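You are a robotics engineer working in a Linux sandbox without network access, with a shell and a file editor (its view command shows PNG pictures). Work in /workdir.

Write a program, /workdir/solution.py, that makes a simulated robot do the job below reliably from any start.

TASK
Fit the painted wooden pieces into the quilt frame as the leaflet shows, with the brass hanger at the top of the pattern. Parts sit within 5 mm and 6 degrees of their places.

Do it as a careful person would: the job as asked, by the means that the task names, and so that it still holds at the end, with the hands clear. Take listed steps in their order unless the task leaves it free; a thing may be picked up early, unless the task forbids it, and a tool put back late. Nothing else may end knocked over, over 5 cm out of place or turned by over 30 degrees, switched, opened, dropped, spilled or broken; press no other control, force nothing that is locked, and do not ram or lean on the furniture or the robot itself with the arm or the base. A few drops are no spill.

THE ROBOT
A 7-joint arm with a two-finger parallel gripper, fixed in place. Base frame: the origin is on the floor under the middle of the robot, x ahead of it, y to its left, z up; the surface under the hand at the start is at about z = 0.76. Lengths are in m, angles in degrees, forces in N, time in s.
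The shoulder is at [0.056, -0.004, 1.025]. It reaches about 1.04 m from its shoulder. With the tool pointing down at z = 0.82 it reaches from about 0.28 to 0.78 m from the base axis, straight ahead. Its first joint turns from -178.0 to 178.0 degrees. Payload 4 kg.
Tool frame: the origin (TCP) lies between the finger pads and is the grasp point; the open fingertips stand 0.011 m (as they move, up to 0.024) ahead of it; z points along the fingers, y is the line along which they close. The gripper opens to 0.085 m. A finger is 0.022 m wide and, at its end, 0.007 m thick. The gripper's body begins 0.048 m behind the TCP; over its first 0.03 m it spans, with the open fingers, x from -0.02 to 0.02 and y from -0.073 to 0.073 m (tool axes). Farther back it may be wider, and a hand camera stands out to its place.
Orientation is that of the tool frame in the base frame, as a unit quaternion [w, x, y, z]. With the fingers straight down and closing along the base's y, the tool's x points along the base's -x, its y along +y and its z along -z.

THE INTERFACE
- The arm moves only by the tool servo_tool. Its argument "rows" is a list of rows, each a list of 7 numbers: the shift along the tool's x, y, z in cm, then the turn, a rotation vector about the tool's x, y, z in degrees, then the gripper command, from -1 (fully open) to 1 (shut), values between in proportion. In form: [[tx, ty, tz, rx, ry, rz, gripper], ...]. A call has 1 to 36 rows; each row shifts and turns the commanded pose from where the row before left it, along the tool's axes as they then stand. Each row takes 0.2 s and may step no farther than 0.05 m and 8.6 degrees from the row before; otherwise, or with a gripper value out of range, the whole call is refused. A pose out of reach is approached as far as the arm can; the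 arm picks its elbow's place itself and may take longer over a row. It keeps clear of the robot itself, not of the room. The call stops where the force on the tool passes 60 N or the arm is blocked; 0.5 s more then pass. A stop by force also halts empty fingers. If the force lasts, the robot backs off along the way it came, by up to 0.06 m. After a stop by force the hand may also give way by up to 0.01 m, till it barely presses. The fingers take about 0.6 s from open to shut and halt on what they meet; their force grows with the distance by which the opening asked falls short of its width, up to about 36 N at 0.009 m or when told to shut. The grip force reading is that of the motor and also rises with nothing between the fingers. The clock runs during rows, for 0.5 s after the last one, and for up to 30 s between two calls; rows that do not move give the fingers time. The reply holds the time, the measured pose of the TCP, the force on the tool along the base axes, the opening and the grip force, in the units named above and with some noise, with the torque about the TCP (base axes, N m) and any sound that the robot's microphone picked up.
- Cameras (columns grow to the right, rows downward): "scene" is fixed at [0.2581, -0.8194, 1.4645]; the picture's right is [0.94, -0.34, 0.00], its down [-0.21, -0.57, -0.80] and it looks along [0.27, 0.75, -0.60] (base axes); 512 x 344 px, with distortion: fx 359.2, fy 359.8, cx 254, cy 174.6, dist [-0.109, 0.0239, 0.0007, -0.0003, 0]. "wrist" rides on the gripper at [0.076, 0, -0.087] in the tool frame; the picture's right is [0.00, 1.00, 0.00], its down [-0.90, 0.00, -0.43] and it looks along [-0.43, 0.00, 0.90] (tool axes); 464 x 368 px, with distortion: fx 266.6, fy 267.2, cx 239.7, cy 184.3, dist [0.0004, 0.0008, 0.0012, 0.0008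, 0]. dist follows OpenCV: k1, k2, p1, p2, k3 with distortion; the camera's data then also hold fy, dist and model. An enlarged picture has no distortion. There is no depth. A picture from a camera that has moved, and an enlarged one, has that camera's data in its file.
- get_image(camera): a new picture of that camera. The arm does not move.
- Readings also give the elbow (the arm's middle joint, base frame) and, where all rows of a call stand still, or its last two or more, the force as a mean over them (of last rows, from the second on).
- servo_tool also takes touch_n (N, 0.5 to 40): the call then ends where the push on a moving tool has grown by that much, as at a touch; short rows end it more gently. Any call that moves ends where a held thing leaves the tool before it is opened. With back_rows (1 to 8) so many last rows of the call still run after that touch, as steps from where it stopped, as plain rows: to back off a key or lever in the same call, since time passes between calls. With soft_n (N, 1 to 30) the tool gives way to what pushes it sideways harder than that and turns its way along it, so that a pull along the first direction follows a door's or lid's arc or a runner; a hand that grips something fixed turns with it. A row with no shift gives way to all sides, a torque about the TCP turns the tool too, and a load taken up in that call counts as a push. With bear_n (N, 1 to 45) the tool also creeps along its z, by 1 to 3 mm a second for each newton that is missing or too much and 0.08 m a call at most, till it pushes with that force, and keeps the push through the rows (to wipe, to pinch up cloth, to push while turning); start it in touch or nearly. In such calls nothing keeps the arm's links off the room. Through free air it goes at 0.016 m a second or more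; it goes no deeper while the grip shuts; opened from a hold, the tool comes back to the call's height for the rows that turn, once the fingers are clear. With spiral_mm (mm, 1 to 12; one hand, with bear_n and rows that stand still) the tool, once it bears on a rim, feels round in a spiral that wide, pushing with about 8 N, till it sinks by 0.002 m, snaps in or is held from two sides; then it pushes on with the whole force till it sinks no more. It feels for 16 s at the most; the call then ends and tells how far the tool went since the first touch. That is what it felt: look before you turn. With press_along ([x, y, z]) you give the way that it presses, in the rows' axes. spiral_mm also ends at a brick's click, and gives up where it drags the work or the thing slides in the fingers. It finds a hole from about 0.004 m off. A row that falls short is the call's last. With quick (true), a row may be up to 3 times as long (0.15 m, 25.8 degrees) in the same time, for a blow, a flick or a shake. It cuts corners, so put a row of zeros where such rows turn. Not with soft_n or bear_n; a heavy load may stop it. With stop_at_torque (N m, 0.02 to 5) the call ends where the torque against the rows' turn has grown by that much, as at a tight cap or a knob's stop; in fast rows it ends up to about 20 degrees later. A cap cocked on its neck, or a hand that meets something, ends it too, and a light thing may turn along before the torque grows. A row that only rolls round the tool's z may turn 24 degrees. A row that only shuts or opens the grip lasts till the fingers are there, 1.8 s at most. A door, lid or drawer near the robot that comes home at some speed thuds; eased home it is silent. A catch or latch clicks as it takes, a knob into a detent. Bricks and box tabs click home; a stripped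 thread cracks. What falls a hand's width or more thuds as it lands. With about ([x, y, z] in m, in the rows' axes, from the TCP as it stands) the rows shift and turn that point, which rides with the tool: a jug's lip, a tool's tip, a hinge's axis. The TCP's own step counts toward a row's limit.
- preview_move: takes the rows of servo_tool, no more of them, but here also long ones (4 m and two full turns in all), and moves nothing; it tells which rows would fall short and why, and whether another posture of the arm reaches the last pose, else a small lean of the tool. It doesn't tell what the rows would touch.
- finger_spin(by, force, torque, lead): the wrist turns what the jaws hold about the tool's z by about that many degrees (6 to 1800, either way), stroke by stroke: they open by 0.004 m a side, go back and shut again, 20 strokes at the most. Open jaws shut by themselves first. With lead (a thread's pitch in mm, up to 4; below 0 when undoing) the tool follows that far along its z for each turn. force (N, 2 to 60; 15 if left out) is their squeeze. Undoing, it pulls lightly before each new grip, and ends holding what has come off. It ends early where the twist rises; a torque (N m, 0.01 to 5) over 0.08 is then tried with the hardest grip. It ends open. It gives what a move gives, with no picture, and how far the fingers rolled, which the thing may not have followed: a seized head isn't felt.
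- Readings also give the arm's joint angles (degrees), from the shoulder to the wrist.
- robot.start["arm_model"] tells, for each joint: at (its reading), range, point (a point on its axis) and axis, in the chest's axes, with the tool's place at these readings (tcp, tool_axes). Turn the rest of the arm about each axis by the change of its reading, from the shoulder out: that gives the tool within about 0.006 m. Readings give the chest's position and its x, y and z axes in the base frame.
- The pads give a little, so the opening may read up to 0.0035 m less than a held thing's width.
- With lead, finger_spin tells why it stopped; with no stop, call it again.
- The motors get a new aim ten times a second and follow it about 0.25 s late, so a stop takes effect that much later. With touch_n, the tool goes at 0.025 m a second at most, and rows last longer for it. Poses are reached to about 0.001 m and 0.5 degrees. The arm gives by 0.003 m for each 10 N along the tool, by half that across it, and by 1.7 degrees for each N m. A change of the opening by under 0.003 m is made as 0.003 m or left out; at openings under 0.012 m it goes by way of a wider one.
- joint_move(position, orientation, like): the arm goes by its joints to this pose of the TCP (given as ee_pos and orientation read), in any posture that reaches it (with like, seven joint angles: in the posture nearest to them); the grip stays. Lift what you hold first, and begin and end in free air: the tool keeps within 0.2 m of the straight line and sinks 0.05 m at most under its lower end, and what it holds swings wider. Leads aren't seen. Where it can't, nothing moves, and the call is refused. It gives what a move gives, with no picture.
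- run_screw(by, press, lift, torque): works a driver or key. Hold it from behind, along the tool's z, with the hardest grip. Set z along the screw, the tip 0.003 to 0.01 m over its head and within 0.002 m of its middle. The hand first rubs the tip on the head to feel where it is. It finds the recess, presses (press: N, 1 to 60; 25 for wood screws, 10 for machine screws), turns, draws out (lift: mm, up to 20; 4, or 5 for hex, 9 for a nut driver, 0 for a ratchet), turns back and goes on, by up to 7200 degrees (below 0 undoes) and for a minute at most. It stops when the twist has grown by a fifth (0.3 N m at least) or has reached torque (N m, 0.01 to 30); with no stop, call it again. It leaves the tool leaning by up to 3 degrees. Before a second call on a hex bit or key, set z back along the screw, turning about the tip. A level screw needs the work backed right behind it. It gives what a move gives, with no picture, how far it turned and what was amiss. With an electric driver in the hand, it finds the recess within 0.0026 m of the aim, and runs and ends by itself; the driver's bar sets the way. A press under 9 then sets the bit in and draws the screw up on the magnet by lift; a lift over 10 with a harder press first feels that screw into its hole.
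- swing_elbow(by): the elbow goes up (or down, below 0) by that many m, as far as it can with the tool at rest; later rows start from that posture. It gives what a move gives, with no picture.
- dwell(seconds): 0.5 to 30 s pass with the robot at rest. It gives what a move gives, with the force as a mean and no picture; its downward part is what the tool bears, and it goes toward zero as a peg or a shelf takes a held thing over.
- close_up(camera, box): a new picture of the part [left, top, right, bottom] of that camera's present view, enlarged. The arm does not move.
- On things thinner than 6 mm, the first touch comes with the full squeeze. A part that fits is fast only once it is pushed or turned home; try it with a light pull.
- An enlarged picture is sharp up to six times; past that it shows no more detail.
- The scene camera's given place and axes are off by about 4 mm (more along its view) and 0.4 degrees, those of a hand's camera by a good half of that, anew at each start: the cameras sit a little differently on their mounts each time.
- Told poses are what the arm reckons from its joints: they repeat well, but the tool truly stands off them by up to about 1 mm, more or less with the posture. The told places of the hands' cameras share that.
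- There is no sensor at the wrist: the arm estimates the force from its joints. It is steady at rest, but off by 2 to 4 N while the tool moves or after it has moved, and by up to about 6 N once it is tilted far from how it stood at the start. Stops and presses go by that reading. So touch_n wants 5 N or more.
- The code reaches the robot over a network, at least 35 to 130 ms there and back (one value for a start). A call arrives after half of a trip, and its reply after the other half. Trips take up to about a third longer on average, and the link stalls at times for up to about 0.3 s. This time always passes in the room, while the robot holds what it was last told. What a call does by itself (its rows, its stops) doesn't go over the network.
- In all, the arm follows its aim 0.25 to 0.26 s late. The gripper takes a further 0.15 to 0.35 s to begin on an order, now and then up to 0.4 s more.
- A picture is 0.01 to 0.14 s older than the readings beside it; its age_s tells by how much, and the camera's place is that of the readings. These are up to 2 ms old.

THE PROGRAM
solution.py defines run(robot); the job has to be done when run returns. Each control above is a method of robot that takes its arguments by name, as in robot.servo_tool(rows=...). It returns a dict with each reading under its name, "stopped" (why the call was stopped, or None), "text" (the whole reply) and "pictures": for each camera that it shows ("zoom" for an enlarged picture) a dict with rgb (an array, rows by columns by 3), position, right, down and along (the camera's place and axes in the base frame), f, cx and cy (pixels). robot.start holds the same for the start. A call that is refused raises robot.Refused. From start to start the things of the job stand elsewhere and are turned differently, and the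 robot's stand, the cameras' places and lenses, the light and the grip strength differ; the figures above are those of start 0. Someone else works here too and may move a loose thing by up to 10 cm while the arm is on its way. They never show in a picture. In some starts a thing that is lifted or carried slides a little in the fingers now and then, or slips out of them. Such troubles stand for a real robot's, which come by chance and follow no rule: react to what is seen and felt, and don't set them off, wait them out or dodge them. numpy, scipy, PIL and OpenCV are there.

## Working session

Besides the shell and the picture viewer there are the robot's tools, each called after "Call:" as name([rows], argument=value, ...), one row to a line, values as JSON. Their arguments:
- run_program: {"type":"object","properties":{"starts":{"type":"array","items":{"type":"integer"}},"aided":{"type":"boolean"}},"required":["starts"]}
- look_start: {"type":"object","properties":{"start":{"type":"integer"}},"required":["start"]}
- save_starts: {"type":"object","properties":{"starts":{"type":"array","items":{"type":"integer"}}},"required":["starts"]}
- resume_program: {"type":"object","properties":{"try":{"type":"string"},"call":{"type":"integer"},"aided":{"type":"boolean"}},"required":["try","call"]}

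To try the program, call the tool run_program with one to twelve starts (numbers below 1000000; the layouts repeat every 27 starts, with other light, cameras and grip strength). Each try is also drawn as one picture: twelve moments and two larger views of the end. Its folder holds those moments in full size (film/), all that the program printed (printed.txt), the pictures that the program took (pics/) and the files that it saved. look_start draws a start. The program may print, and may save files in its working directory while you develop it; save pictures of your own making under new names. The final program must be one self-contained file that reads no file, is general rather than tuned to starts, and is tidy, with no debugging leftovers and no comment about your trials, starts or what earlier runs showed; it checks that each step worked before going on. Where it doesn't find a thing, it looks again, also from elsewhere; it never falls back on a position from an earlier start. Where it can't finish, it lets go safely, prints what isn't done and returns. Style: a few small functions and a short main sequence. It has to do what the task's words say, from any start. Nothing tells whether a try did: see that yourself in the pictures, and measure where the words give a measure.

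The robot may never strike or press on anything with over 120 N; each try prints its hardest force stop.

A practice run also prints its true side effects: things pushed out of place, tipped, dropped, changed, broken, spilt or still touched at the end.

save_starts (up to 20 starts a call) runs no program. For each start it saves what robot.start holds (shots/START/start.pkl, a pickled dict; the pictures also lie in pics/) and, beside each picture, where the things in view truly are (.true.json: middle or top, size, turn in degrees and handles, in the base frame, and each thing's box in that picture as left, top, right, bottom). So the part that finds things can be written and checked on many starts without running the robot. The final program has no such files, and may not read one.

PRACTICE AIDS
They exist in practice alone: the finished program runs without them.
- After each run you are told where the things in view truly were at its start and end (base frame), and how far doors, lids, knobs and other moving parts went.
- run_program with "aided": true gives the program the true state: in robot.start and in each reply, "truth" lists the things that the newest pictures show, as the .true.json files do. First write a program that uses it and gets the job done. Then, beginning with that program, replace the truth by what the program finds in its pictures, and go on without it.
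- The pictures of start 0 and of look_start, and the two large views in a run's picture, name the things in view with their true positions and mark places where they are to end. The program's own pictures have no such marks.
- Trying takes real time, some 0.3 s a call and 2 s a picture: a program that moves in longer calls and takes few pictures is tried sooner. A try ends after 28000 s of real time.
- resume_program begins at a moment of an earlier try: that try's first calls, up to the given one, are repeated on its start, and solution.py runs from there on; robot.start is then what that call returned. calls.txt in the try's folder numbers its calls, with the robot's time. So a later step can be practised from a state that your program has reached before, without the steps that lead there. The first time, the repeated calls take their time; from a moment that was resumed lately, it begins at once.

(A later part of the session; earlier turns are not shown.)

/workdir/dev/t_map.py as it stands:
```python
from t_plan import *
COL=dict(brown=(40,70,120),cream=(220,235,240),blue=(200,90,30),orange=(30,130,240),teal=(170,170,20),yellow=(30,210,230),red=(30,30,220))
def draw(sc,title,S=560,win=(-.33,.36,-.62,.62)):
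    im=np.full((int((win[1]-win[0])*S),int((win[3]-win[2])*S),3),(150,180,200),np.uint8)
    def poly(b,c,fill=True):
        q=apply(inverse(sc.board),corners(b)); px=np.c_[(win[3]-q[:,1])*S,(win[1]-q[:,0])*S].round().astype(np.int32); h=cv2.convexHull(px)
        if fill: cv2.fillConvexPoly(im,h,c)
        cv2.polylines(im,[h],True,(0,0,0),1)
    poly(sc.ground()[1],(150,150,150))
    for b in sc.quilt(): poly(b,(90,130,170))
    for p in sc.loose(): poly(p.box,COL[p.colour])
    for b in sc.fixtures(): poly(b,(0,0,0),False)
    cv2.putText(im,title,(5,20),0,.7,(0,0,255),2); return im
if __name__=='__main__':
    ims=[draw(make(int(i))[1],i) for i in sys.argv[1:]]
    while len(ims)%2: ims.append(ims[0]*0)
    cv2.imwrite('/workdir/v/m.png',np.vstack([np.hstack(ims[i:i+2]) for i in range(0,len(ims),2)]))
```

```bash
cd /workdir && cat src/7_act.py src/4_scene.py
```

```text
# ---------------------------------------------------------------- looking

FAINT, FOUND, CLEAR, SURE = 0.2, 0.3, 0.38, 0.42


def travel(arm, scene, goal):
    for waypoint in route(arm, scene, goal, hand_boxes(arm.opening) + arm.burden, arm.load and arm.load[0]):
        arm.move(waypoint)


def straighten(arm, scene):
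    if arm.tool[2, 3] < DESK_Z + 0.25:
        travel(arm, scene, arm.home())
    arm.unwind()


def look_at(arm, scene, points, reach, **slant):
    travel(arm, scene, lookout(arm, scene, points, reach, **slant))
    arm.raise_elbow()
    if not arm.load:
        arm.open_to(WIDEST)
    return arm.view(arm.burden)


def look_over_desk(arm, scene, side=0):
    columns = (-0.36, -0.12, 0.12, 0.36)
    spots = [(-0.11, y) for y in columns] + [(0.10, y) for y in columns[::-1]]
    return [look_at(arm, scene, [apply(scene.board, [x, y, 0])], 0.34, side=side) for x, y in spots]


def find_frame(arm, scene, views):
    """Find the frame in these views and look at it from three sides."""
    frame, score = spot_frame(views, scene.board)
    if scene.frame is not None:
        frame, score = max((frame, score), fit_frame(views, scene), key=lambda f: f[1])
    if score < FAINT / 2:
        raise Trouble("the frame isn't to be seen")
    scene.move_frame(frame)
    close = [look_at(arm, scene, [frame[:3, 3]], 0.27, twist=twist) for twist in (85, 0, -85)]
    if arm.mount is None:
        arm.mount = calibrate(views + close, frame)
        for view in views + close:
            view.camera = view.told @ arm.mount
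    scene.move_frame(facing_hanger(close, fit_frame(close, scene)[0]))


def find_pieces(views, scene):
    """Give each loose piece the best of its matches that no other piece has a better claim to."""
    area = ground_grid(scene.board, (-0.33, 0.28), (-0.58, 0.58), 0.003, BOARD_Z)
    wanted = [piece for piece in scene.pieces if not piece.seated]
    for piece in wanted:
        piece.pose = None
    matches = [(score, piece, p) for piece in wanted for p, score in search_piece(views, piece, scene, area)]
    for piece in wanted:
        piece.matches = [p for score, owner, p in matches if owner is piece and score > FAINT]
    for score, piece, p in sorted(matches, key=lambda m: -m[0]):
        if piece.pose is None and score > FAINT and gaps([Box(p, piece.half)], scene.solids()).min() > -0.006:
            piece.pose = p


def survey(arm, scene, side=0):
    """Look the whole desk over and find board, frame, leaflet and pieces."""
    if arm.mount is None or arm.awry:
        straighten(arm, scene)
    views = look_over_desk(arm, scene, side)
    scene.board = fit_board(views, scene.board)
    arm.balance = white_balance(views, scene.board)
    for view in views:
        view.balance = arm.balance
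    find_frame(arm, scene, views)
    scene.board = fit_board(views, scene.board)
    scene.leaflet = fit_leaflet(views, scene.board)
    find_pieces(views, scene)
    scene.surveyed = True


def is_its_twin(views, scene, piece, score):
    """Whether the other piece of this paint fits there better. If so, they swap places."""
    for twin in (p for p in scene.pieces if p.colour == piece.colour and p is not piece and not p.seated):
        before, twin.pose, piece.pose = twin.pose, piece.pose, None
        found, twin_score = refit_piece(views, twin, scene)
        if twin_score > score:
            twin.pose = found
            piece.matches += [] if before is None else [before]
            return True
        twin.pose, piece.pose = before, twin.pose
    return False


def look_closely(arm, scene, piece):
    """Look twice where the piece is thought to be. Gives its score and pose there or nearby, and the views."""
    for _ in range(3):
        views = [look_at(arm, scene, corners(piece.box), 0.22, side=side) for side in (-16, 16)]
        found, score = refit_piece(views, piece, scene)
        if score < SURE:
            area = ground_grid(pose(piece.pose[:3, 3]), (-0.2, 0.2), (-0.2, 0.2), 0.003, BOARD_Z)
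            found, score = max([(found, score)] + search_piece(views, piece, scene, area), key=lambda f: f[1])
        if score < FAINT:
            break
        shift, piece.pose = distance(piece.pose, found)[0], found
        if shift < 0.03:
            return 0 if is_its_twin(views, scene, piece, score) else score, found, views
    return 0, None, None


def locate(arm, scene, piece):
    """Find the piece where it was last seen, or else where a new survey suggests. Gives the views of it.

    Against its own colour a piece shows only faintly; so with each survey that finds nothing
    better, less is asked of the best sighting."""
    if arm.awry:
        straighten(arm, scene)
    best = 0, None, None
    for side, enough in ((None, CLEAR), (14, FOUND), (-14, FAINT)):
        if side:
            survey(arm, scene, side)
        piece.matches = ([] if piece.pose is None else [piece.pose]) + piece.matches[:2]
        for _ in range(4):
            if piece.matches and best[0] < CLEAR:
                piece.pose = piece.matches.pop(0)
                best = max(best, look_closely(arm, scene, piece), key=lambda b: b[0])
        piece.pose, piece.matches = None, []
        if best[0] >= enough:
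            piece.pose = best[1]
            return best[2]
    raise Trouble("it isn't to be seen")


def misfit(scene, piece, found):
    """How far the worst corner of the piece is from its place in the frame."""
    home = corners(Box(scene.frame @ piece.place, piece.half))
    return min(np.linalg.norm(corners(Box(found @ s, piece.half)) - home, axis=1).max() for s in piece.symmetries())


def look_at_frame(arm, scene, rotation):
    """A view of the whole frame with the hand turned as given; the frame's pose is brought up to date."""
    against_frame = heading(rotation[:, 0]) - heading(scene.frame[:, 0])
    for enough in (0.55, FOUND):
        rotation = pointing(heading(scene.frame[:, 0]) + against_frame)
        travel(arm, scene, arm.drawn_in(pose(scene.frame[:3, 3] + rotation @ [0.04, 0, -0.118], rotation)))
        view = arm.view()
        frame, score = fit_frame([view], scene, moved(arm.tool, arm.burden))
        if score > enough:
            scene.move_frame(frame)
            return view
        find_frame(arm, scene, [look_at(arm, scene, [scene.frame[:3, 3]], 0.38)])
    raise Trouble("the frame isn't to be seen clearly")


def is_home(views, scene, piece):
    """Whether its paint shows at its place, with no clearly better fit elsewhere. If so, it is seated."""
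    piece.pose, piece.seated = scene.frame @ piece.place, False
    found, score = refit_piece(views, piece, scene)
    _, (at_home,) = fit(views, box_edges(piece.half), [piece.pose], np.array(FLAT) / 100, (3, 2, 2),
                        colour=piece.colour, blockers=scene.quilt())
    astray = misfit(scene, piece, found) > 0.0035 and score > max(SURE, at_home + 0.25)
    piece.seated = not astray and at_home > FAINT / 2 and painted(views, piece, scene.quilt()) > 0.6
    piece.pose = piece.pose if piece.seated else found
    return piece.seated


# ---------------------------------------------------------------- handling

def approach(arm, scene, piece, grip, views):
    """Bring the hand before the piece and look once more, unless the fingers hide it. Gives the
    grip's pose as now seen."""
    piece.failed_grips.append(grip.tool)
    arm.open_to(grip.opening)
    travel(arm, scene, backed(grip.tool, APPROACH))
    view = arm.view()
    if view.sees(apply(piece.pose, LATTICE * piece.half)).mean() < 0.3:
        return grip.tool
    alone, score = fit_piece([view], piece, [piece.pose], scene)
    found, _ = fit_piece(views + [view], piece, [piece.pose], scene)
    if score < FAINT or distance(alone, piece.pose)[0] > 0.006 or distance(found, piece.pose)[1] > 6:
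        raise Trouble("it no longer lies where it was seen")
    tool, piece.pose = found @ inverse(piece.pose) @ grip.tool, found
    arm.move(backed(tool, APPROACH * 0.7))
    return tool


def pick_up(arm, scene, piece, grip, views):
    tool = approach(arm, scene, piece, grip, views)
    if all(arm.feel(tool, 9, step) and distance(arm.tool, tool)[0] > 0.002 for step in (0.005, 0.002)):
        raise Trouble("the fingers met something on the way down")
    lying = inverse(arm.tool) @ piece.pose
    held = pose((inverse(arm.tool) @ tool)[:3, 3] * [1, 0, 1]) @ grip.held
    arm.open_to(0)
    if not grip.width - 0.003 < arm.opening < 2 * abs(lying[1, :3]) @ piece.half + 0.003:
        arm.open_to(grip.opening)
        raise Trouble("the fingers didn't close on it")
    arm.load, piece.failed_grips = (piece, held), []
    arm.move(shifted(arm.aim, UP * HOP), 0.004)
    if arm.opening > grip.width + 0.003:
        arm.load = piece, lying
        raise Trouble("it sits askew in the fingers")


def let_go(arm, *ways):
    """Open the fingers a little and leave by these shifts, the first one by feel."""
    piece, held = arm.load
    piece.pose, arm.load = arm.tool @ held, None
    arm.open_to(arm.opening + 0.007)
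    arm.feel(shifted(arm.aim, ways[0]), 15, 0.004)
    for way in ways[1:]:
        arm.move(shifted(arm.aim, way), 0.015)


def lay_down(arm, scene, grip, end):
    piece, tool = arm.load[0], end @ inverse(grip.held)
    travel(arm, scene, shifted(tool, UP * APPROACH))
    arm.move(shifted(tool, UP * 0.015), 0.015)
    arm.feel(shifted(tool, UP * (BOARD_Z - 0.001 - underside(Box(end, piece.half)))), 7, 0.002)
    arm.ease_off()
    let_go(arm, *way_out(tool))
    piece.pose = resting(piece.half, piece.pose[:3, 3], levelled(piece.pose[:3, :3])[0], BOARD_Z)


def push(arm, scene, piece, grip, end, views):
    way = unit(end[:3, 3] - piece.pose[:3, 3])
    length = distance(end, piece.pose)[0] + STANDOFF
    tool = approach(arm, scene, piece, grip, views)
    if arm.feel(tool, 8) and distance(arm.tool, tool)[0] > 0.002:
        raise Trouble("the fingers met something on the way down")
    arm.feel(shifted(tool, length * way), 8)
    piece.pose = shifted(piece.pose, max((arm.tool - tool)[:3, 3] @ way - STANDOFF, 0) * way)
    arm.feel(shifted(arm.aim, -STANDOFF * way), 15)
    arm.feel(backed(arm.aim, APPROACH), 15, 0.005)


def way_in(arm, scene, piece, seat, attempt):
    """The piece's poses from over its place to home: one end dips in and is slid up to the wall
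    there, the other end follows, and the piece is slid outward against its neighbour."""
    def end(way):
        wall = scene.wall(piece, apply(piece.place, [way * (piece.half[0] + CELL / 3), 0, 0]))
        nearness = -np.linalg.norm(apply(seat, [way * 0.01, 0, 0]) - arm.shoulder)
        return wall, nearness * (-1) ** attempt, way

    (low, _, _), (high, _, lead) = sorted(map(end, (1, -1)))
    nose = piece.half * [lead, 0, -1]
    beyond = TRAY_HALF - abs(apply(piece.place, nose) @ piece.place[:3, 0])
    slack = beyond - round(beyond / CELL) * (CELL - PLAY)
    tilt = np.degrees(max(0.006 - high + low, 0) / (2 * piece.half[0]))
    back, flush, tilt = (-0.0025, slack + 0.0011 + 0.0008 * attempt, tilt) if tilt < 5 else (0, 0, 0)
    inward, snug = (-0.0025, 0.0008) if piece.outward.any() else (0, 0)
    steps = [(back, inward, high + 0.006, tilt), (back, inward, high - 0.0045, tilt),
             (flush, inward, high - 0.0045, tilt), (flush, inward, high - 0.005, 0),
             (0.85 * flush, inward, 0.0003, 0), (0.7 * flush, snug, 0.0003, 0)]
    return [seat @ pose((lead * x, y, z)) @ turned_about(nose, turn("y", lead * a)) for x, y, z, a in steps]


def lower_into_place(arm, poses, wall):
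    """Take the tool through the poses by feel and touch down. If the piece catches, lift it out again.
    The lower the wall that it may ride on, the nearer to the floor it must come to count as down."""
    tolerance = min(wall / 4, 0.004)
    arm.move(shifted(poses[0], UP * 0.006))
    arm.move(poses[0], 0.006)
    for tool, allowed in zip(poses[1:], [0.0022] * 3 + [tolerance + 0.0007] * 2):
        arm.feel(tool, 14, 0.002)
        if arm.tool[2, 3] - tool[2, 3] > allowed:
            break
    else:
        arm.feel(shifted(arm.aim, UP * (arm.tool[2, 3] - 0.003 - arm.aim[2, 3])), 7, 0.001)
        if arm.tool[2, 3] - tool[2, 3] < tolerance:
            arm.ease_off()
            return True
    arm.feel(shifted(arm.aim, UP * (poses[0][2, 3] - arm.aim[2, 3])), 25, 0.005)
    return False


def seat_piece(arm, scene, piece):
    """Put the held piece into its place, and see that it is there."""
    for attempt in range(3):
        options = seatings(arm, scene, piece, arm.load[1])
        if not options:
            raise Trouble("its place can't be reached with this grip")
        view = look_at_frame(arm, scene, (options[0][0] @ inverse(options[0][1]))[:3, :3])
        held, score = fit_held(view, piece, arm.tool, options[0][1], 1.1 if attempt else 1.5)
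        arm.load = piece, held
        if score < FAINT or distance(held, options[0][1])[1] > 10:
            raise Trouble("it has slid in the fingers")
        options = seatings(arm, scene, piece, held)
        if not options:
            raise Trouble("its place can't be reached with this grip")
        seat, held = options[0]
        poses = [p @ inverse(held) for p in way_in(arm, scene, piece, seat, attempt)]
        if lower_into_place(arm, poses, scene.side_wall(piece)):
            let_go(arm, UP * 0.012, UP * 0.025)
            piece.seated = True
            if not is_home([look_at_frame(arm, scene, arm.aim[:3, :3])], scene, piece):
                raise Trouble("it isn't seen at its place")
            return
    raise Trouble("it keeps catching at its place")


def recover(arm, scene):
    """Get the hand empty and into free air after trouble."""
    arm.follow([arm.aim] * 2)
    if min(map(underside, moved(arm.tool, hand_boxes(arm.opening)))) < CRUISE_Z - 0.02:
        arm.feel(arm.drawn_in(backed(arm.aim, APPROACH)), 20, 0.005)
    if arm.awry:
        straighten(arm, scene)
    if arm.load:
        piece, held = arm.load
        grip = Grip(arm.tool, held, arm.opening, arm.opening)
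        level = levelled((arm.tool @ held)[:3, :3])[0]
        end = laying(arm, scene, piece, grip, [level], free_places(scene, piece, level))
        if end is not None:
            lay_down(arm, scene, grip, end)
        else:
            arm.feel(shifted(arm.aim, UP * (DESK_Z - underside(Box(arm.tool @ held, piece.half)))), 8, 0.005)
            let_go(arm, UP * 0.012, UP * 0.025)
    for piece in scene.loose():
        middle = piece.pose[:3, 3]
        if underside(piece.box) > scene.support(middle) + 0.015:
            piece.pose = resting(piece.half, middle, levelled(piece.pose[:3, :3])[0], scene.support(middle))


# ---------------------------------------------------------------- the desk

# The things beside the board that the hand keeps clear of: their turn, and their ranges of
# x, y and z from the middle of the board's top.
DESK_THINGS = [
    (0, (0.165, 0.215), (-0.272, -0.118), (-0.012, 0.003)),    # coin sorter: foot,
    (0, (0.150, 0.180), (-0.202, -0.188), (-0.012, 0.008)),    # knob,
    (0, (0.178, 0.215), (-0.250, -0.140), (-0.012, 0.085)),    # tubes,
    (0, (0.205, 0.310), (-0.274, -0.116), (-0.012, 0.085)),    # body,
    (0, (0.167, 0.310), (-0.272, -0.118), (0.088, 0.170)),     # head,
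    (0, (0.234, 0.260), (-0.292, -0.270), (0.032, 0.096)),     # crank
    (0, (0.237, 0.257), (-0.334, -0.270), (0.032, 0.054)),     # and its handle
    (0, (0.177, 0.390), (-0.700, -0.434), (-0.012, 0.094)),    # pile of papers
    (8, (0.089, 0.295), (-0.690, -0.417), (0.093, 0.103)),     # and the magazine on top
    (0, (0.123, 0.355), (0.450, 0.620), (-0.012, 0.003)),      # stapler: plate
    (0, (0.270, 0.360), (0.470, 0.580), (-0.012, 0.050)),      # and arm
]


def grown(boxes, margin):
    return [Box(box.pose, box.half + margin) for box in boxes]


class Scene:
    """What is known of the desk: board, frame, pieces, leaflet and the things around them."""

    def __init__(self, board):
        self.board, self.frame, self.surveyed = board, None, False
        self.leaflet = board @ LEAFLET_STAND
        self.pieces = [Piece(*row) for row in LEAFLET]

    def ground(self):
        desk = span(np.eye(4), (-2, 2), (-2, 2), (0, DESK_Z))
        return [desk, Box(shifted(self.board, -UP * BOARD_HALF[2]), BOARD_HALF)]

    def fixtures(self):
        things = [span(self.board @ pose(rotation=turn("z", a)), *ranges) for a, *ranges in DESK_THINGS]
        return things + [Box(self.leaflet @ pose(-UP * 0.06), LEAFLET_HALF + UP * 0.06)]

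    def quilt(self, without=None):
        if self.frame is None:
            return []
        return frame_boxes(self.frame) + [p.box for p in self.pieces if p.seated and p is not without]

    def loose(self, without=None):
        return [p for p in self.pieces if p.pose is not None and not p.seated and p is not without]

    def solids(self, without=None):
        return self.ground() + self.fixtures() + self.quilt(without) + [p.box for p in self.loose(without)]

    def obstacles(self, without=None, margin=0.005, loose=True):
        """The solids, each grown by the room that the hand leaves it."""
        others = [p.box for p in self.loose(without) if loose]
        return (grown(self.ground(), 0.0015) + grown(self.fixtures(), margin)
                + grown(self.quilt(without), 0.0005) + grown(others, np.clip(margin / 2, 0.002, 0.004)))

    def support(self, points):
        """Height of the surface that something at each of these points would lie on."""
        return heights(points, self.ground() + self.quilt())

    def move_frame(self, frame):
        for piece in self.pieces:
            if piece.seated:
                piece.pose = frame @ piece.place
        self.frame = frame

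    def wall(self, piece, point):
        """Height of what stands at a point of the frame when it is this piece's turn."""
        for other in self.pieces[:self.pieces.index(piece)]:
            if (abs(apply(inverse(other.place), point)) < other.half + 0.002)[:2].all():
                return 2 * other.half[2]
        return RIM_Z - FLOOR_Z if abs(point[:2]).max() > TRAY_HALF else 0

    def side_wall(self, piece):
        """Height of the taller of the piece's neighbours at its sides."""
        return max(self.wall(piece, side) for side in apply(piece.place, [[0, -CELL, 0], [0, CELL, 0]]))
```

```bash
cd /workdir && sed -n 125,270p src/3_find.py; cat src/5_arm.py; cat dev/trace.py
```

```text
    brass, seen = 0, 1
    for view in views:
        rgb = (sample(view.rgb, view.project(points)) / view.balance / 255).astype(np.float32)
        hue, sat, _ = cv2.split(cv2.cvtColor(rgb, cv2.COLOR_RGB2HSV))
        brass += (view.sees(points) * window(hue, 35, 60, 4) * window(sat, 0.35, 1, 0.1)).sum()
        seen += view.sees(points).sum()
    return brass / seen


def facing_hanger(views, frame):
    turned = [frame @ pose(rotation=turn("z", a)) for a in (0, 90, 180, 270)]
    return max(turned, key=lambda f: brass_beyond(views, f))


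def spot_piece(views, piece, points, fixtures, step=0.003, count=5):
    """Places in a plan view, with headings, where the piece's paint or its outline stands out."""
    def band(x, y, near, far):
        outside = np.maximum(abs(x) - piece.half[0], abs(y) - piece.half[1])
        inside = (outside > near) & (outside < far)
        return inside / inside.sum()

    seen = [view.sees(points) for view in views]
    plan = sum(s[..., None] * sample(view.paint(piece.colour), view.project(points)) for s, view in zip(seen, views))
    for box in fixtures:
        plan[(abs(apply(inverse(box.pose), points)) < box.half).all(-1)] = 0
    _, paint, outline = np.moveaxis(plan / (sum(seen)[..., None] + 0.01), -1, 0).copy()
    reach, angles = piece.half[0] + 0.025, np.arange(0, 180, 7.5)
    matches = best_matches(paint, step, lambda x, y: band(x, y, -1, 0) - band(x, y, 0.003, 0.014), reach, angles, count)
    matches += best_matches(outline, step, lambda x, y: band(x, y, -0.004, 0.004) - band(x, y, 0.008, 0.016) / 2
                            - band(x, y, -1, -0.007) / 2, reach, angles, count)
    spots = []
    for score, cell, angle in matches:
        if score > 0.06 and all(np.linalg.norm(points[cell] - other) > 0.008 for other, _ in spots):
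            spots.append((points[cell], heading(points[1, 0] - points[0, 0]) + angle))
    return spots


def resting(half, position, rotation, support):
    return pose([*position[:2], support + abs(rotation[2]) @ half], rotation)


def levelled(rotation):
    """The nearest rotation with a face down, and how many degrees away it is."""
    axis = abs(rotation[2]).argmax()
    normal = rotation[:, axis] * np.sign(rotation[2, axis])
    tilt = swing(normal, UP)
    return rotation_from(tilt) @ rotation, np.degrees(np.linalg.norm(tilt))


def settled(piece, position, yaw, face, solids):
    """The lowest pose that the piece can take over the solids at this place, however it leans."""
    leans = itertools.product((0, -4, 4, -8, 8, -14, 14, -22, 22, -32, 32), (0, -15, 15, -33, 33))
    rotations = Rotation.from_euler("ZYX", [(yaw, *lean) for lean in leans], degrees=True).as_matrix() @ face
    marks = np.array(list(itertools.product(np.linspace(-1, 1, 13), (-1, 0, 1), (-1, 0, 1)))) * piece.half
    offsets = marks @ rotations.swapaxes(1, 2)
    middles = (heights(position + offsets, solids) - offsets[..., 2]).max(1)
    return pose([*position[:2], middles.min()], rotations[middles.argmin()])


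def guesses(piece, position, yaw, scene, thorough=False):
    """Ways in which the piece may lie about a place: on any face, leaning, or on top of other things."""
    pitch = np.degrees(0.007 / max(piece.half[0], 0.02))
    leans = [(0, 0), (0, -30), (0, 30), (-pitch, 0), (pitch, 0)]
    if thorough:
        leans = list(itertools.product((0, -pitch, pitch), (0, -15, 15, -33, 33)))
    yaws, faces = (yaw + np.arange(0, 180, 22.5), FACES_UP) if piece.short else ((yaw - 3, yaw + 3), FACES_UP[:2])
    solids, support = scene.ground() + scene.quilt() + [p.box for p in scene.loose(piece)], scene.support(position)
    starts = [resting(piece.half, position, turn("z", a) @ turn("y", b) @ turn("x", c) @ face,
                      max(support - 0.006 * bool(b or c), DESK_Z)) for a in yaws for b, c in leans for face in faces]
    return starts + [settled(piece, position, a, face, solids) for a in yaws for face in faces]


def steadiness(piece, poses, solids):
    """Whether the piece could rest in each of these poses: in no solid, and on two if it leans."""
    nearest = np.sort(gaps([Box(p, piece.half) for p in poses], solids), axis=1)
    leans = np.array([levelled(p[:3, :3])[1] > 0.5 for p in poses])
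    propped = 0.5 + 0.42 * window(nearest[:, 1], -1, 0.002, 0.004)
    return window(nearest[:, 0], -0.002, 0.002, 0.008) * np.where(leans, propped, 1)


def fit_piece(views, piece, starts, scene):
    """The best pose near the starts in which the piece can rest, and its score."""
    edges, solids = box_edges(piece.half), scene.solids(piece)
    poses, scores = fit(views, edges, starts, FREE, (9, 6, 4, 3, 2), colour=piece.colour)
    poses = [starts[0], *poses[np.argsort(-scores)[:8]]]
    flat = [resting(piece.half, p[:3, 3], levelled(p[:3, :3])[0], scene.support(p[:3, 3])) for p in poses]
    near = [b for b, gap in zip(solids, gaps([Box(p, piece.half) for p in poses], solids).min(0)) if gap < 0.03]
    poses, scores = fit(views, edges, flat + poses, [FLAT] * len(flat) + [FREE] * len(poses),
                        (4, 3, 2, 2, 2), colour=piece.colour, blockers=near)
    scores *= steadiness(piece, poses, solids)
    return poses[scores.argmax()], scores.max()


def refit_piece(views, piece, scene):
    """Fit the piece about its last known pose, however it may have come to lie there."""
    middle = piece.pose[:3, 3]
    length = piece.pose[:3, 0] if abs(piece.pose[2, 0]) < 0.7 else piece.pose[:3, 1]
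    starts = guesses(piece, middle, heading(length), scene, thorough=True)
    return fit_piece(views, piece, [piece.pose] + starts, scene)


def search_piece(views, piece, scene, area):
    """Poses at which the piece may lie in an area, a grid of points 3 mm apart; the best first."""
    found, levels = [], cv2.GaussianBlur(scene.support(area), (0, 0), 3) + min(2 * piece.half[2], 0.02)
    for position, yaw in spot_piece(views, piece, np.dstack([area[..., :2], levels]), scene.fixtures()):
        seeing = [view for view in views if view.sees(position[None])[0] > 0.5]
        if seeing and gaps([Box(pose(position), np.zeros(3))], scene.fixtures()).min() > 0:
            found.append(fit_piece(seeing, piece, guesses(piece, position, yaw, scene), scene))
    return sorted(found, key=lambda f: -f[1])


def painted(views, piece, blockers):
    """The share of the upright piece's top that shows its paint."""
    grid = itertools.product(np.linspace(-0.85, 0.85, 15), (-0.6, 0, 0.6), [1])
    points, paint, seen = apply(piece.pose, np.array(list(grid)) * piece.half), 0, 1
    for view in views:
        visible = view.sees(points) * ~hidden(points, view.camera[:3, 3], blockers)
        paint += visible @ sample(view.paint(piece.colour)[..., 0], view.project(points))
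        seen += visible.sum()
    return paint / seen


def fit_frame(views, scene, load=()):
    """The frame's pose near its last known one, and its score."""
    starts = [scene.frame @ pose((x, y, 0)) for x in (0, -0.003, 0.003) for y in (0, -0.003, 0.003)]
    blockers = grown([p.box for p in scene.pieces if p.seated] + list(load), 0.003)
    poses, scores = fit(views, frame_edges(), starts, np.array(FLAT) / 15, (5, 3, 2, 2, 2), crease=0, blockers=blockers)
    return poses[scores.argmax()], scores.max()


def fit_held(view, piece, tool, held, trust):
    """How the piece sits in the fingers. It counts as slid only if that fits `trust` times better."""
    pads = UP * tip_ahead(CELL)
    starts = [tool @ pose((x, 0, z)) @ turned_about(pads, turn("y", a)) @ held
              for x in (0, -0.006, 0.006) for z in (0, 0.002, 0.004) for a in (0, -8, 8)]
    firm, loose = (0.0002, 0.0003, 0.0001, 0.002, 0.002, 0.005), (0.003, 0.0003, 0.0005, 0.002, 0.05, 0.005)
    poses, scores = fit([view], box_edges(piece.half, spacing=0.005), starts[:1] + starts,
                        [firm] + [loose] * len(starts), (8, 5, 3, 2, 2), axes=tool[:3, :3], colour=piece.colour,
                        blur=1.6)
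    best = np.argmax(scores * np.r_[trust, np.ones(len(starts))])
    return inverse(tool) @ poses[best], scores[best]


# ---------------------------------------------------------------- the arm

UPPER_ARM, FOREARM, WRIST_TO_TCP = 0.4208, 0.3143, 0.3095
LONGEST_REACH, EMPTY = 0.727, 0.008


class Trouble(Exception):
    """A step went otherwise than planned."""


def pointing(direction, lean=np.zeros(3)):
    """Fingers down with the camera toward a heading, then leant by a rotation vector."""
    return rotation_from(lean) @ turn("z", direction) @ DOWN


class Arm:
    """Moves the tool along straight lines, and keeps count of the pose that it was told to take."""

    def __init__(self, robot):
        self.robot, self.reply = robot, robot.start
        self.aim, self.grip, self.load = self.tool, -1.0, None
        self.mount, self.balance, self.stretching = None, np.ones(3), False
        points = np.array(robot.start["arm_model"]["point"])
        self.shoulder = np.array(robot.start["chest position"]) + [*points[0, :2], points[1, 2]]

    @property
    def tool(self):
        w, x, y, z = self.reply["orientation"]
        return pose(self.reply["ee_pos"], Rotation.from_quat([x, y, z, w]).as_matrix())

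    @property
    def opening(self):
        return self.reply["gripper_width"]

    @property
    def burden(self):
        """The held piece, if any, as a list of boxes in tool axes."""
        return [Box(self.load[1], self.load[0].half)] if self.load else []

    @property
    def awry(self):
        """Whether the joints may have strayed from the plain elbow-up posture."""
        angles = self.reply["joint angles"]
        return self.stretching or abs(angles[2]) > 45 or abs(angles[4]) > 110 or angles[5] < 5 or abs(angles[6]) > 165

    def call(self, control, **arguments):
        try:
            return getattr(self.robot, control)(**arguments)
        except self.robot.Refused as refusal:
            self.aim = self.tool
            raise Trouble(str(refusal)) from refusal

    def wrist(self, tool):
        return tool[:3, 3] - WRIST_TO_TCP * tool[:3, 2] - self.shoulder

    def attitude(self, tool):
        """The tool's lean, its heading, and that heading's twist away from the arm's own."""
        lean = swing(-UP, tool[:3, 2])
        outward = heading(self.wrist(tool))
        twist = wrap(heading(rotation_from(-lean) @ tool[:3, 0]) - outward)
        return lean, outward + twist, twist

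    def reaches(self, tool):
        """Whether the arm can take this pose with its elbow up and its wrist well within its ranges.
        When stretching for something far off, the elbow may swing aside and the wrist bend backward."""
        wrist, fingers = self.wrist(tool), tool[:3, 2]
        length = np.linalg.norm(wrist)
        if length > LONGEST_REACH or np.hypot(*wrist[:2]) < 0.25 or abs(self.attitude(tool)[2]) > 145:
            return False
        out, up = wrist / length, unit(UP - wrist * wrist[2] / length ** 2)

        def within(forearm, most_roll, least_bend, most_spin):
            hinge = unit(np.cross(forearm, fingers))
            roll, bend, spin = np.degrees(np.arccos(np.clip(
                [hinge @ np.cross(up, out), forearm @ fingers, -hinge @ tool[:3, 1]], -1, 1)))
            return roll < most_roll and least_bend < bend < 112 and spin < most_spin

        slant = np.arccos((length ** 2 + FOREARM ** 2 - UPPER_ARM ** 2) / (2 * length * FOREARM))
        return (within(np.cos(slant) * out - np.sin(slant) * up, 85, 25, 145)
                or self.stretching and length > 0.45 and within(out, 65, 15, 120))

    def drawn_in(self, tool):
        """The pose, moved toward the robot as far as the reach requires."""
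        wrist = self.wrist(tool)
        excess = np.hypot(*wrist[:2]) - np.sqrt((LONGEST_REACH - 0.002) ** 2 - wrist[2] ** 2)
        return shifted(tool, -max(excess, 0) * unit(wrist * [1, 1, 0]))

    def line(self, start, goal, step, turn_step=7.0):
        """Poses along a straight line; the hand never turns through the end of its last joint."""
        (lean0, heading0, _), (lean1, heading1, _) = self.attitude(start), self.attitude(goal)
        degrees = abs(heading1 - heading0) + np.degrees(np.linalg.norm(lean1 - lean0))
        count = int(max(distance(start, goal)[0] / step, degrees / turn_step)) + 1
        return [pose(start[:3, 3] * (1 - t) + goal[:3, 3] * t,
                     pointing(heading0 * (1 - t) + heading1 * t, lean0 * (1 - t) + lean1 * t))
                for t in np.arange(1, count + 1) / count]

    def follow(self, poses, **guard):
        """Run through the poses, one to a row. Gives the reason if the arm stopped short."""
        for first in range(0, len(poses), 36):
            rows = []
            for target in poses[first:first + 36]:
                change, self.aim = inverse(self.aim) @ target, target
                rows.append([*map(float, change[:3, 3] * 100),
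                             *map(float, np.degrees(rotation_vector(change[:3, :3]))), self.grip])
            self.reply = self.call("servo_tool", rows=rows, **guard)
            metres, degrees = distance(self.tool, self.aim)
            stopped = self.reply["stopped"] or (metres > 0.008 or degrees > 3) and "the arm fell short of its aim"
            self.aim = self.tool if stopped else self.aim
            if self.load and self.opening < EMPTY:
                piece, held = self.load
                piece.pose, self.load = self.tool @ held, None
                raise Trouble("it has slipped out of the fingers")
            if stopped:
                return stopped
        return None

    def move(self, goal, step=0.035):
        """Move through free air. What is left between aim and reading corrects the count of the aim."""
        stopped = self.follow(self.line(self.aim, goal, step) + [goal])
        if stopped:
            raise Trouble(stopped)
        error = inverse(self.aim) @ self.tool
        self.aim = self.aim @ pose(error[:3, 3] / 2, rotation_from(rotation_vector(error[:3, :3]) / 2))

    def feel(self, goal, force, step=0.003):
        """Move slowly; tells whether the tool met something on its way."""
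        return bool(self.follow(self.line(self.aim, goal, step, 1.5), touch_n=force))

    def ease_off(self):
        """Stop pressing down."""
        self.follow([shifted(self.aim, UP * (self.tool[2, 3] + 0.0005 - self.aim[2, 3]))])

    def raise_elbow(self):
        if abs(self.reply["joint angles"][2]) > 22:
            self.reply = self.call("swing_elbow", by=0.1)

    def open_to(self, opening):
        grip = float(np.clip(1 - 2 * opening / WIDEST, -1, 1))
        if abs(grip - self.grip) > 0.001:
            self.grip = grip
            self.follow([self.aim] * 3)

    def home(self):
        """A pose high over the near part of the desk."""
        outward = heading(self.wrist(self.tool))
        return pose([*(self.shoulder + turn("z", outward) @ [0.36, 0, 0])[:2], DESK_Z + 0.34], pointing(outward))

    def unwind(self):
        """Go home by the joints, into the plain elbow-up posture."""
        goal = self.home()
        x, y, z, w = map(float, Rotation.from_matrix(goal[:3, :3]).as_quat())
        self.reply = self.call("joint_move", position=goal[:3, 3].tolist(), orientation=[w, x, y, z],
                               like=[float(heading(goal[:3, 0])), 5, 0, 85, 0, 90, 0])
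        self.aim, self.stretching = self.tool, False

    def view(self, masked=()):
        picture = self.call("get_image", camera="wrist")["pictures"]["wrist"]
        fingers = hand_boxes(self.opening)[:10]
        return View(picture, moved(self.tool, [*fingers, *masked]), self.mount, self.balance)




# ======== development tracer ========
import sys, pickle as _pk, time as _tm, traceback as _tb, copy as _cp
_DROP=False
_S=dict(truth={},rec=[],n=0,t=0,bad=0)
def _P(*a): print(f"[{_S['n']:3d} {_S['t']:4.0f}s]",*a,file=_S['out'],flush=True)
class _Rec:
    def __init__(s,r):
        s._r=r; s.start=r.start; s.Refused=r.Refused
        for t in r.start.get('truth') or []: _S['truth'][t['name']]=t
    def __getattr__(s,n):
        def f(**k):
            if _S['n']>(2200 if _DROP else 1400) or _S['bad']>14: raise RuntimeError('dev abort')
            rows=np.array(k.get('rows',[[0]*7]))
            if _DROP and _S.get('armed') and rows[0,6]==1 and np.linalg.norm(rows[:,:3].sum(0))>11.5 and 'touch_n' not in k:
                _S['armed']=False; i=int(len(rows)*min(_RNG.uniform(.2,1.15),1))-1; rows=np.vstack([rows,np.zeros((3,7))])[:i+3]; rows[i:,6]=-1
                s._r.servo_tool(rows=rows.tolist()); _S['n']+=1; _S['rec'].append(('drop',{},{})); k={'rows':[[0]*6+[1]]*3}; _P('   FORCED DROP')
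            r=getattr(s._r,n)(**k); _S['n']+=1; _S['t']=r.get('time_s',_S['t'])
            for t in r.get('truth') or []: _S['truth'][t['name']]=t
            q={a:b for a,b in r.items() if a!='pictures'}
            q['pictures']={c:{**p,'rgb':cv2.imencode('.png',p['rgb'])[1]} for c,p in (r.get('pictures') or {}).items()}
            _S['rec'].append((n,k,q))
            if r.get('stopped'): _P('   STOP',r['stopped'][:75],r.get('force'),r.get('gripper_width'))
            if n=='swing_elbow': _P('   elbow',r['joint angles'],r['ee_pos'])
            if 'sound' in r.get('text','').lower(): _P('   SOUND',[l for l in r['text'].split('\n') if 'sound' in l.lower()])
            return r
        return f
def _err(p,P):
    t=_S['truth'].get(p.name)
    if P is None or t is None: return ''
    d=(P[:3,3]-t['centre'])*1e3; tl=np.degrees(np.arccos(min(1,abs(P[2,2])))); tt=min(t['tilt'],180-t['tilt'])
    per=90 if p.half[0]<.015 else 180; dy=(heading(P[:3,0])-t['yaw']+per/2)%per-per/2
    return f"err{d.round(1)} yaw{dy:.1f} tilt {tl:.1f}/{tt}"+(' BAD' if abs(d).max()>3 or abs(tl-tt)>5 else '')
def _wrap(name,after):
    f=globals()[name]
    def g(*a,**k):
        t0=_tm.process_time(); r=f(*a,**k); m=after(r,*a,**k)
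        if m: _P(m,f'({_tm.process_time()-t0:.1f}s)' if _tm.process_time()-t0>2 else '')
        return r
    globals()[name]=g
def _tell(arm,p,plan):
    if not plan: return f'PLAN {p.name}: none'
    g=plan.grip; s=f'PLAN {p.name}: {plan.action} {"S"*arm.stretching} b{bite(p,g.tool)*1e6:.0f} w{g.width*1e3:.0f} lean{np.degrees(np.linalg.norm(arm.attitude(g.tool)[0])):.0f} mis{distance(p.pose,g.tool@g.held)[1]:.0f} tw{arm.attitude(g.tool)[2]:.0f}'
    if plan.action=='lay': s+=f' -> lean{np.degrees(np.linalg.norm(arm.attitude(plan.end@inverse(g.held))[0])):.0f} left{np.degrees(np.arccos(min(1,abs(plan.end[2,2])))):.0f}'
    if plan.action=='push': s+=f' by {(plan.end-p.pose)[:3,3]*1e3}'
    return s
_wrap('choose',lambda r,arm,sc,p,*a,**k:_tell(arm,*r) if r else _tell(arm,p,None))
_wrap('stand_back',lambda r,arm,sc:'FINAL '+' | '.join(_err(p,p.pose).replace('err','') for p in sc.pieces if not p.seated or 'BAD' in _err(p,p.pose)))
_wrap('refit_piece',lambda r,v,p,sc:(sys._getframe(2).f_code.co_name!='is_its_twin' or r[1]>.4) and f'  refit {p.name} x{len(v)} {r[1]:.2f} {_err(p,r[0])} misfit {min(99,misfit(sc,p,r[0])*1e3):.1f}')
_wrap('search_piece',lambda r,v,p,sc,ar:(len(v)<5 or not r or r[0][1]<.45 or 'BAD' in _err(p,r[0][0])) and (f'  search {p.name} '+' '.join(f'{s:.2f}' for _,s in r[:3])+' '+(_err(p,r[0][0]) if r else '')))
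_wrap('fit_frame',lambda r,v,sc,*a:f'  frame {r[1]:.2f} moved {(inverse(sc.frame)@r[0])[:2,3]*1e3} {heading((inverse(sc.frame)@r[0])[:,0]):.2f}')
_wrap('fit_held',lambda r,v,p,tool,held,tr:f'  held {r[1]:.2f} change {(r[0]-held)[:3,3]*1e3} {np.degrees(rotation_vector(r[0][:3,:3]@held[:3,:3].T))} {_err(p,tool@r[0])}')
_wrap('calibrate',lambda r,*a:f'  mount {r[:3,3]*1e3} {np.degrees(rotation_vector(r[:3,:3]))}')
_wrap('white_balance',lambda r,*a:f'  balance {(r*BOARD_GREY).round(3).tolist()}')
_wrap('fit_leaflet',lambda r,v,b:f"  leaflet {apply(inverse(b),r[:3,3])*1e3} err {(r[:3,3]-_S['truth'].get('leaflet',{'centre':r[:3,3]})['centre'])*1e3}")
_wrap('approach',lambda r,arm,sc,p,g,v:f'  approach corr {(r-g.tool)[:3,3]*1e3} {_err(p,p.pose)} j {np.round(arm.reply["joint angles"]).astype(int).tolist()}')
_RNG=np.random.default_rng(); _DONE=set()
def _arm(r,arm,sc,p,*a):
    _S['armed']=p.name not in _DONE and _RNG.random()<.75
    if _S['armed']: _DONE.add(p.name)
_wrap('pick_up',_arm)
def _sv(*a):
    _S['bad']+=2
_wrap('survey',_sv)
def _home(r,v,sc,p):
    h=sc.frame@p.place; keep=p.pose; p.pose=h; q=sc.quilt(p)
    m=f"  HOME {p.name} {r} at_home {fit(v, box_edges(p.half), [h], np.array(FLAT) / 100, (3, 2, 2), colour=p.colour, blockers=q)[1][0]:.2f} paint {painted(v,p,q):.2f} {_err(p,h)}"; p.pose=keep
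    _S['bad']=0 if r else _S['bad']+3
    return m
_wrap('is_home',_home)
_wrap('find_pieces',lambda r,v,sc:'  unassigned/bad: '+str([p.name for p in sc.pieces if not p.seated and (p.pose is None or 'BAD' in _err(p,p.pose))]))
def _lower(arm,poses,wall,f=lower_into_place):
    feel=arm.feel; notes=[]
    def g(t,*a):
        r=feel(t,*a); notes.append(",".join(f"{x:.1f}" for x in (inverse(t)@arm.tool)[:3,3]*1e3)); return r
    arm.feel=g
    try: r=f(arm,poses,wall)
    finally: del arm.feel
    _P('  insert',r,*(notes if not r else notes[-2:])); return r
lower_into_place=_lower
_run=run
def run(robot):
    global print
    np.set_printoptions(precision=1,suppress=True,linewidth=200)
    _S['out']=open('out.txt','w'); import builtins
    def print(*a,**k):
        if k.get('file'): return builtins.print(*a,**k)
        _P('>>>',*a); _S['bad']+=1
    try: _run(_Rec(robot))
    except Exception: _P('CRASH',_tb.format_exc())
    _pk.dump((robot.start,_S['rec']),open('rec.pkl','wb'))
```

```bash
cd /workdir; cat dev/far.py; cat dev/t_drop.py
```

```text
def _run(robot):
    arm = Arm(robot)
    scene = Scene(spot_board(View(robot.start["pictures"]["scene"])))
    co=carry_out; fo=arm.follow
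    def follow(*a,**k):
        try: return fo(*a,**k)
        finally:
            if arm.stretching: _P('      j',np.round(arm.reply['joint angles']).astype(int).tolist(),'elbow z',arm.reply['elbow'][2],'F',arm.reply['force'],'w',arm.opening)
    arm.follow=follow
    def c(arm,scene,piece,plan,views):
        if plan.action=='seat': raise StopIteration
        co(arm,scene,piece,plan,views)
    globals()['carry_out']=c
    for k in _WHICH:
        try: put_in(arm,scene,scene.pieces[k]); _P('FAILED',k)
        except StopIteration: _P('DONE',k)
from t_map import *
def case(seed):
    rng=np.random.default_rng(seed); arm,sc=make(int(rng.integers(27))); k=int(rng.integers(13)); p=sc.pieces[k]
    for q in sc.pieces[:k]: q.pose=sc.frame@q.place; q.seated=True
    solids=sc.ground()+sc.quilt()+[q.box for q in sc.loose(p)]; c=p.pose[:3,3].copy(); R=levelled(p.pose[:3,:3])[0]
    while True:
        if seed%3==0:
            pos=c+turn('z',rng.uniform(0,360))@[rng.uniform(.05,.1),0,0]; P=resting(p.half,pos,turn('z',rng.uniform(-15,15))@R,sc.support(pos))
            if gaps([Box(shifted(P,UP*.002),p.half)],sc.solids(p)).min()<0.001 or sc.support(pos)>.78: continue
        else:
            t=min(1,rng.uniform(0,1.2)); pos=c*(1-t)+t*sc.frame[:3,3]+rng.normal(0,.025,3)
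            face=FACES_UP[rng.choice(3,p=[.7,.3,0] if p.half[0]>.03 else [.5,.25,.25])]
            yaw=heading(R[:,0])+t*rng.choice([0,90,-90])+rng.normal(0,8)
            P=settled(p,pos,yaw,face,solids)
            if gaps([Box(P,p.half)],sc.fixtures()).min()<0 or gaps([Box(P,p.half)],solids).min()<-.002: continue
        p.pose=P; return arm,sc,p
def play(arm,sc,goal):
    log=[]; arm.aim=arm.home()
    for step in range(8):
        ch=choose(arm,sc,goal,True,2)
        if ch is None: return log+['NO PLAN']
        p,plan=ch
        if plan.action=='seat': return log
        r=plan.end[:3,:3]; log.append(plan.action+('' if p is goal else '*'))
        try: route(arm,sc,backed(plan.grip.tool,APPROACH),hand_boxes(plan.grip.opening))
        except Trouble: log.append('NOROUTE')
        if plan.action=='push':
            log[-1]+=str(round(distance(p.pose,plan.end)[0]*1e3)); p.pose=plan.end
            if gaps([p.box],sc.solids(p)).min()>.002: p.pose=resting(p.half,p.pose[:3,3],levelled(r)[0],sc.support(p.pose[:3,3]))
            continue
        if abs(p.pose[2,:3]).argmax()!=2 and abs(r[2,2])>.5: r=rotation_from(swing(r[:,2]*np.sign(r[2,2]),UP))@r
        p.pose=resting(p.half,plan.end[:3,3],r,BOARD_Z)
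    return log+['LOOP']
if __name__=='__main__':
  if sys.argv[1]=='draw':
    ims=[draw(case(int(i))[1],i) for i in sys.argv[2:]]
    while len(ims)%2: ims.append(ims[0]*0)
    cv2.imwrite('/workdir/v/m.png',np.vstack([np.hstack(ims[i:i+2]) for i in range(0,len(ims),2)]))
  else:
    for seed in (range(*map(int,sys.argv[1].split(':'))) if ':' in sys.argv[1] else map(int,sys.argv[1:])):
        arm,sc,p=case(seed); where=apply(inverse(sc.board),p.pose[:3,3])*1e3; tilt=levelled(p.pose[:3,:3])[1]; t0=time.time()
        print(seed,p.name,where.round(),f'tilt{tilt:.0f}',' '.join(play(arm,sc,p)),f'{time.time()-t0:.0f}s',flush=True)
```

```bash
cd /workdir; cp solution.py dev/solution_024.py; cp -r src dev/src_024; cat dev/t_calls.py; wc -l runs/025_start210/calls.txt; grep -n -i "left the tool\|leaves\|thud" runs/025_start210/calls.txt | cut -c1-250; sed -n 520,530p runs/025_start210/calls.txt | cut -c1-400
```

```text
from rec import *
start,rec,_=load_rec(sys.argv[1]); a,b=map(int,sys.argv[2:4])
for i in range(a,b+1):
    n,k,q=rec[i-1]; rows=np.array(k.get('rows',[[0]*7]))
    print(i,n,len(rows),(rows[:,:3].sum(0)*10).round(1),'g',round(rows[-1,6],2),k.get('touch_n',''),'->',q.get('ee_pos'),'F',q.get('force'),'w',q.get('gripper_width'),(q.get('stopped') or '')[:30])
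667 runs/025_start210/calls.txt
520 841.2 s get_image
521 842.2 s servo_tool
522 844.5 s servo_tool
523 844.6 s get_image
524 846.9 s servo_tool
525 847.0 s get_image
526 849.4 s servo_tool
527 849.5 s get_image
528 854.9 s servo_tool
529 856.1 s swing_elbow
530 856.3 s get_image
```

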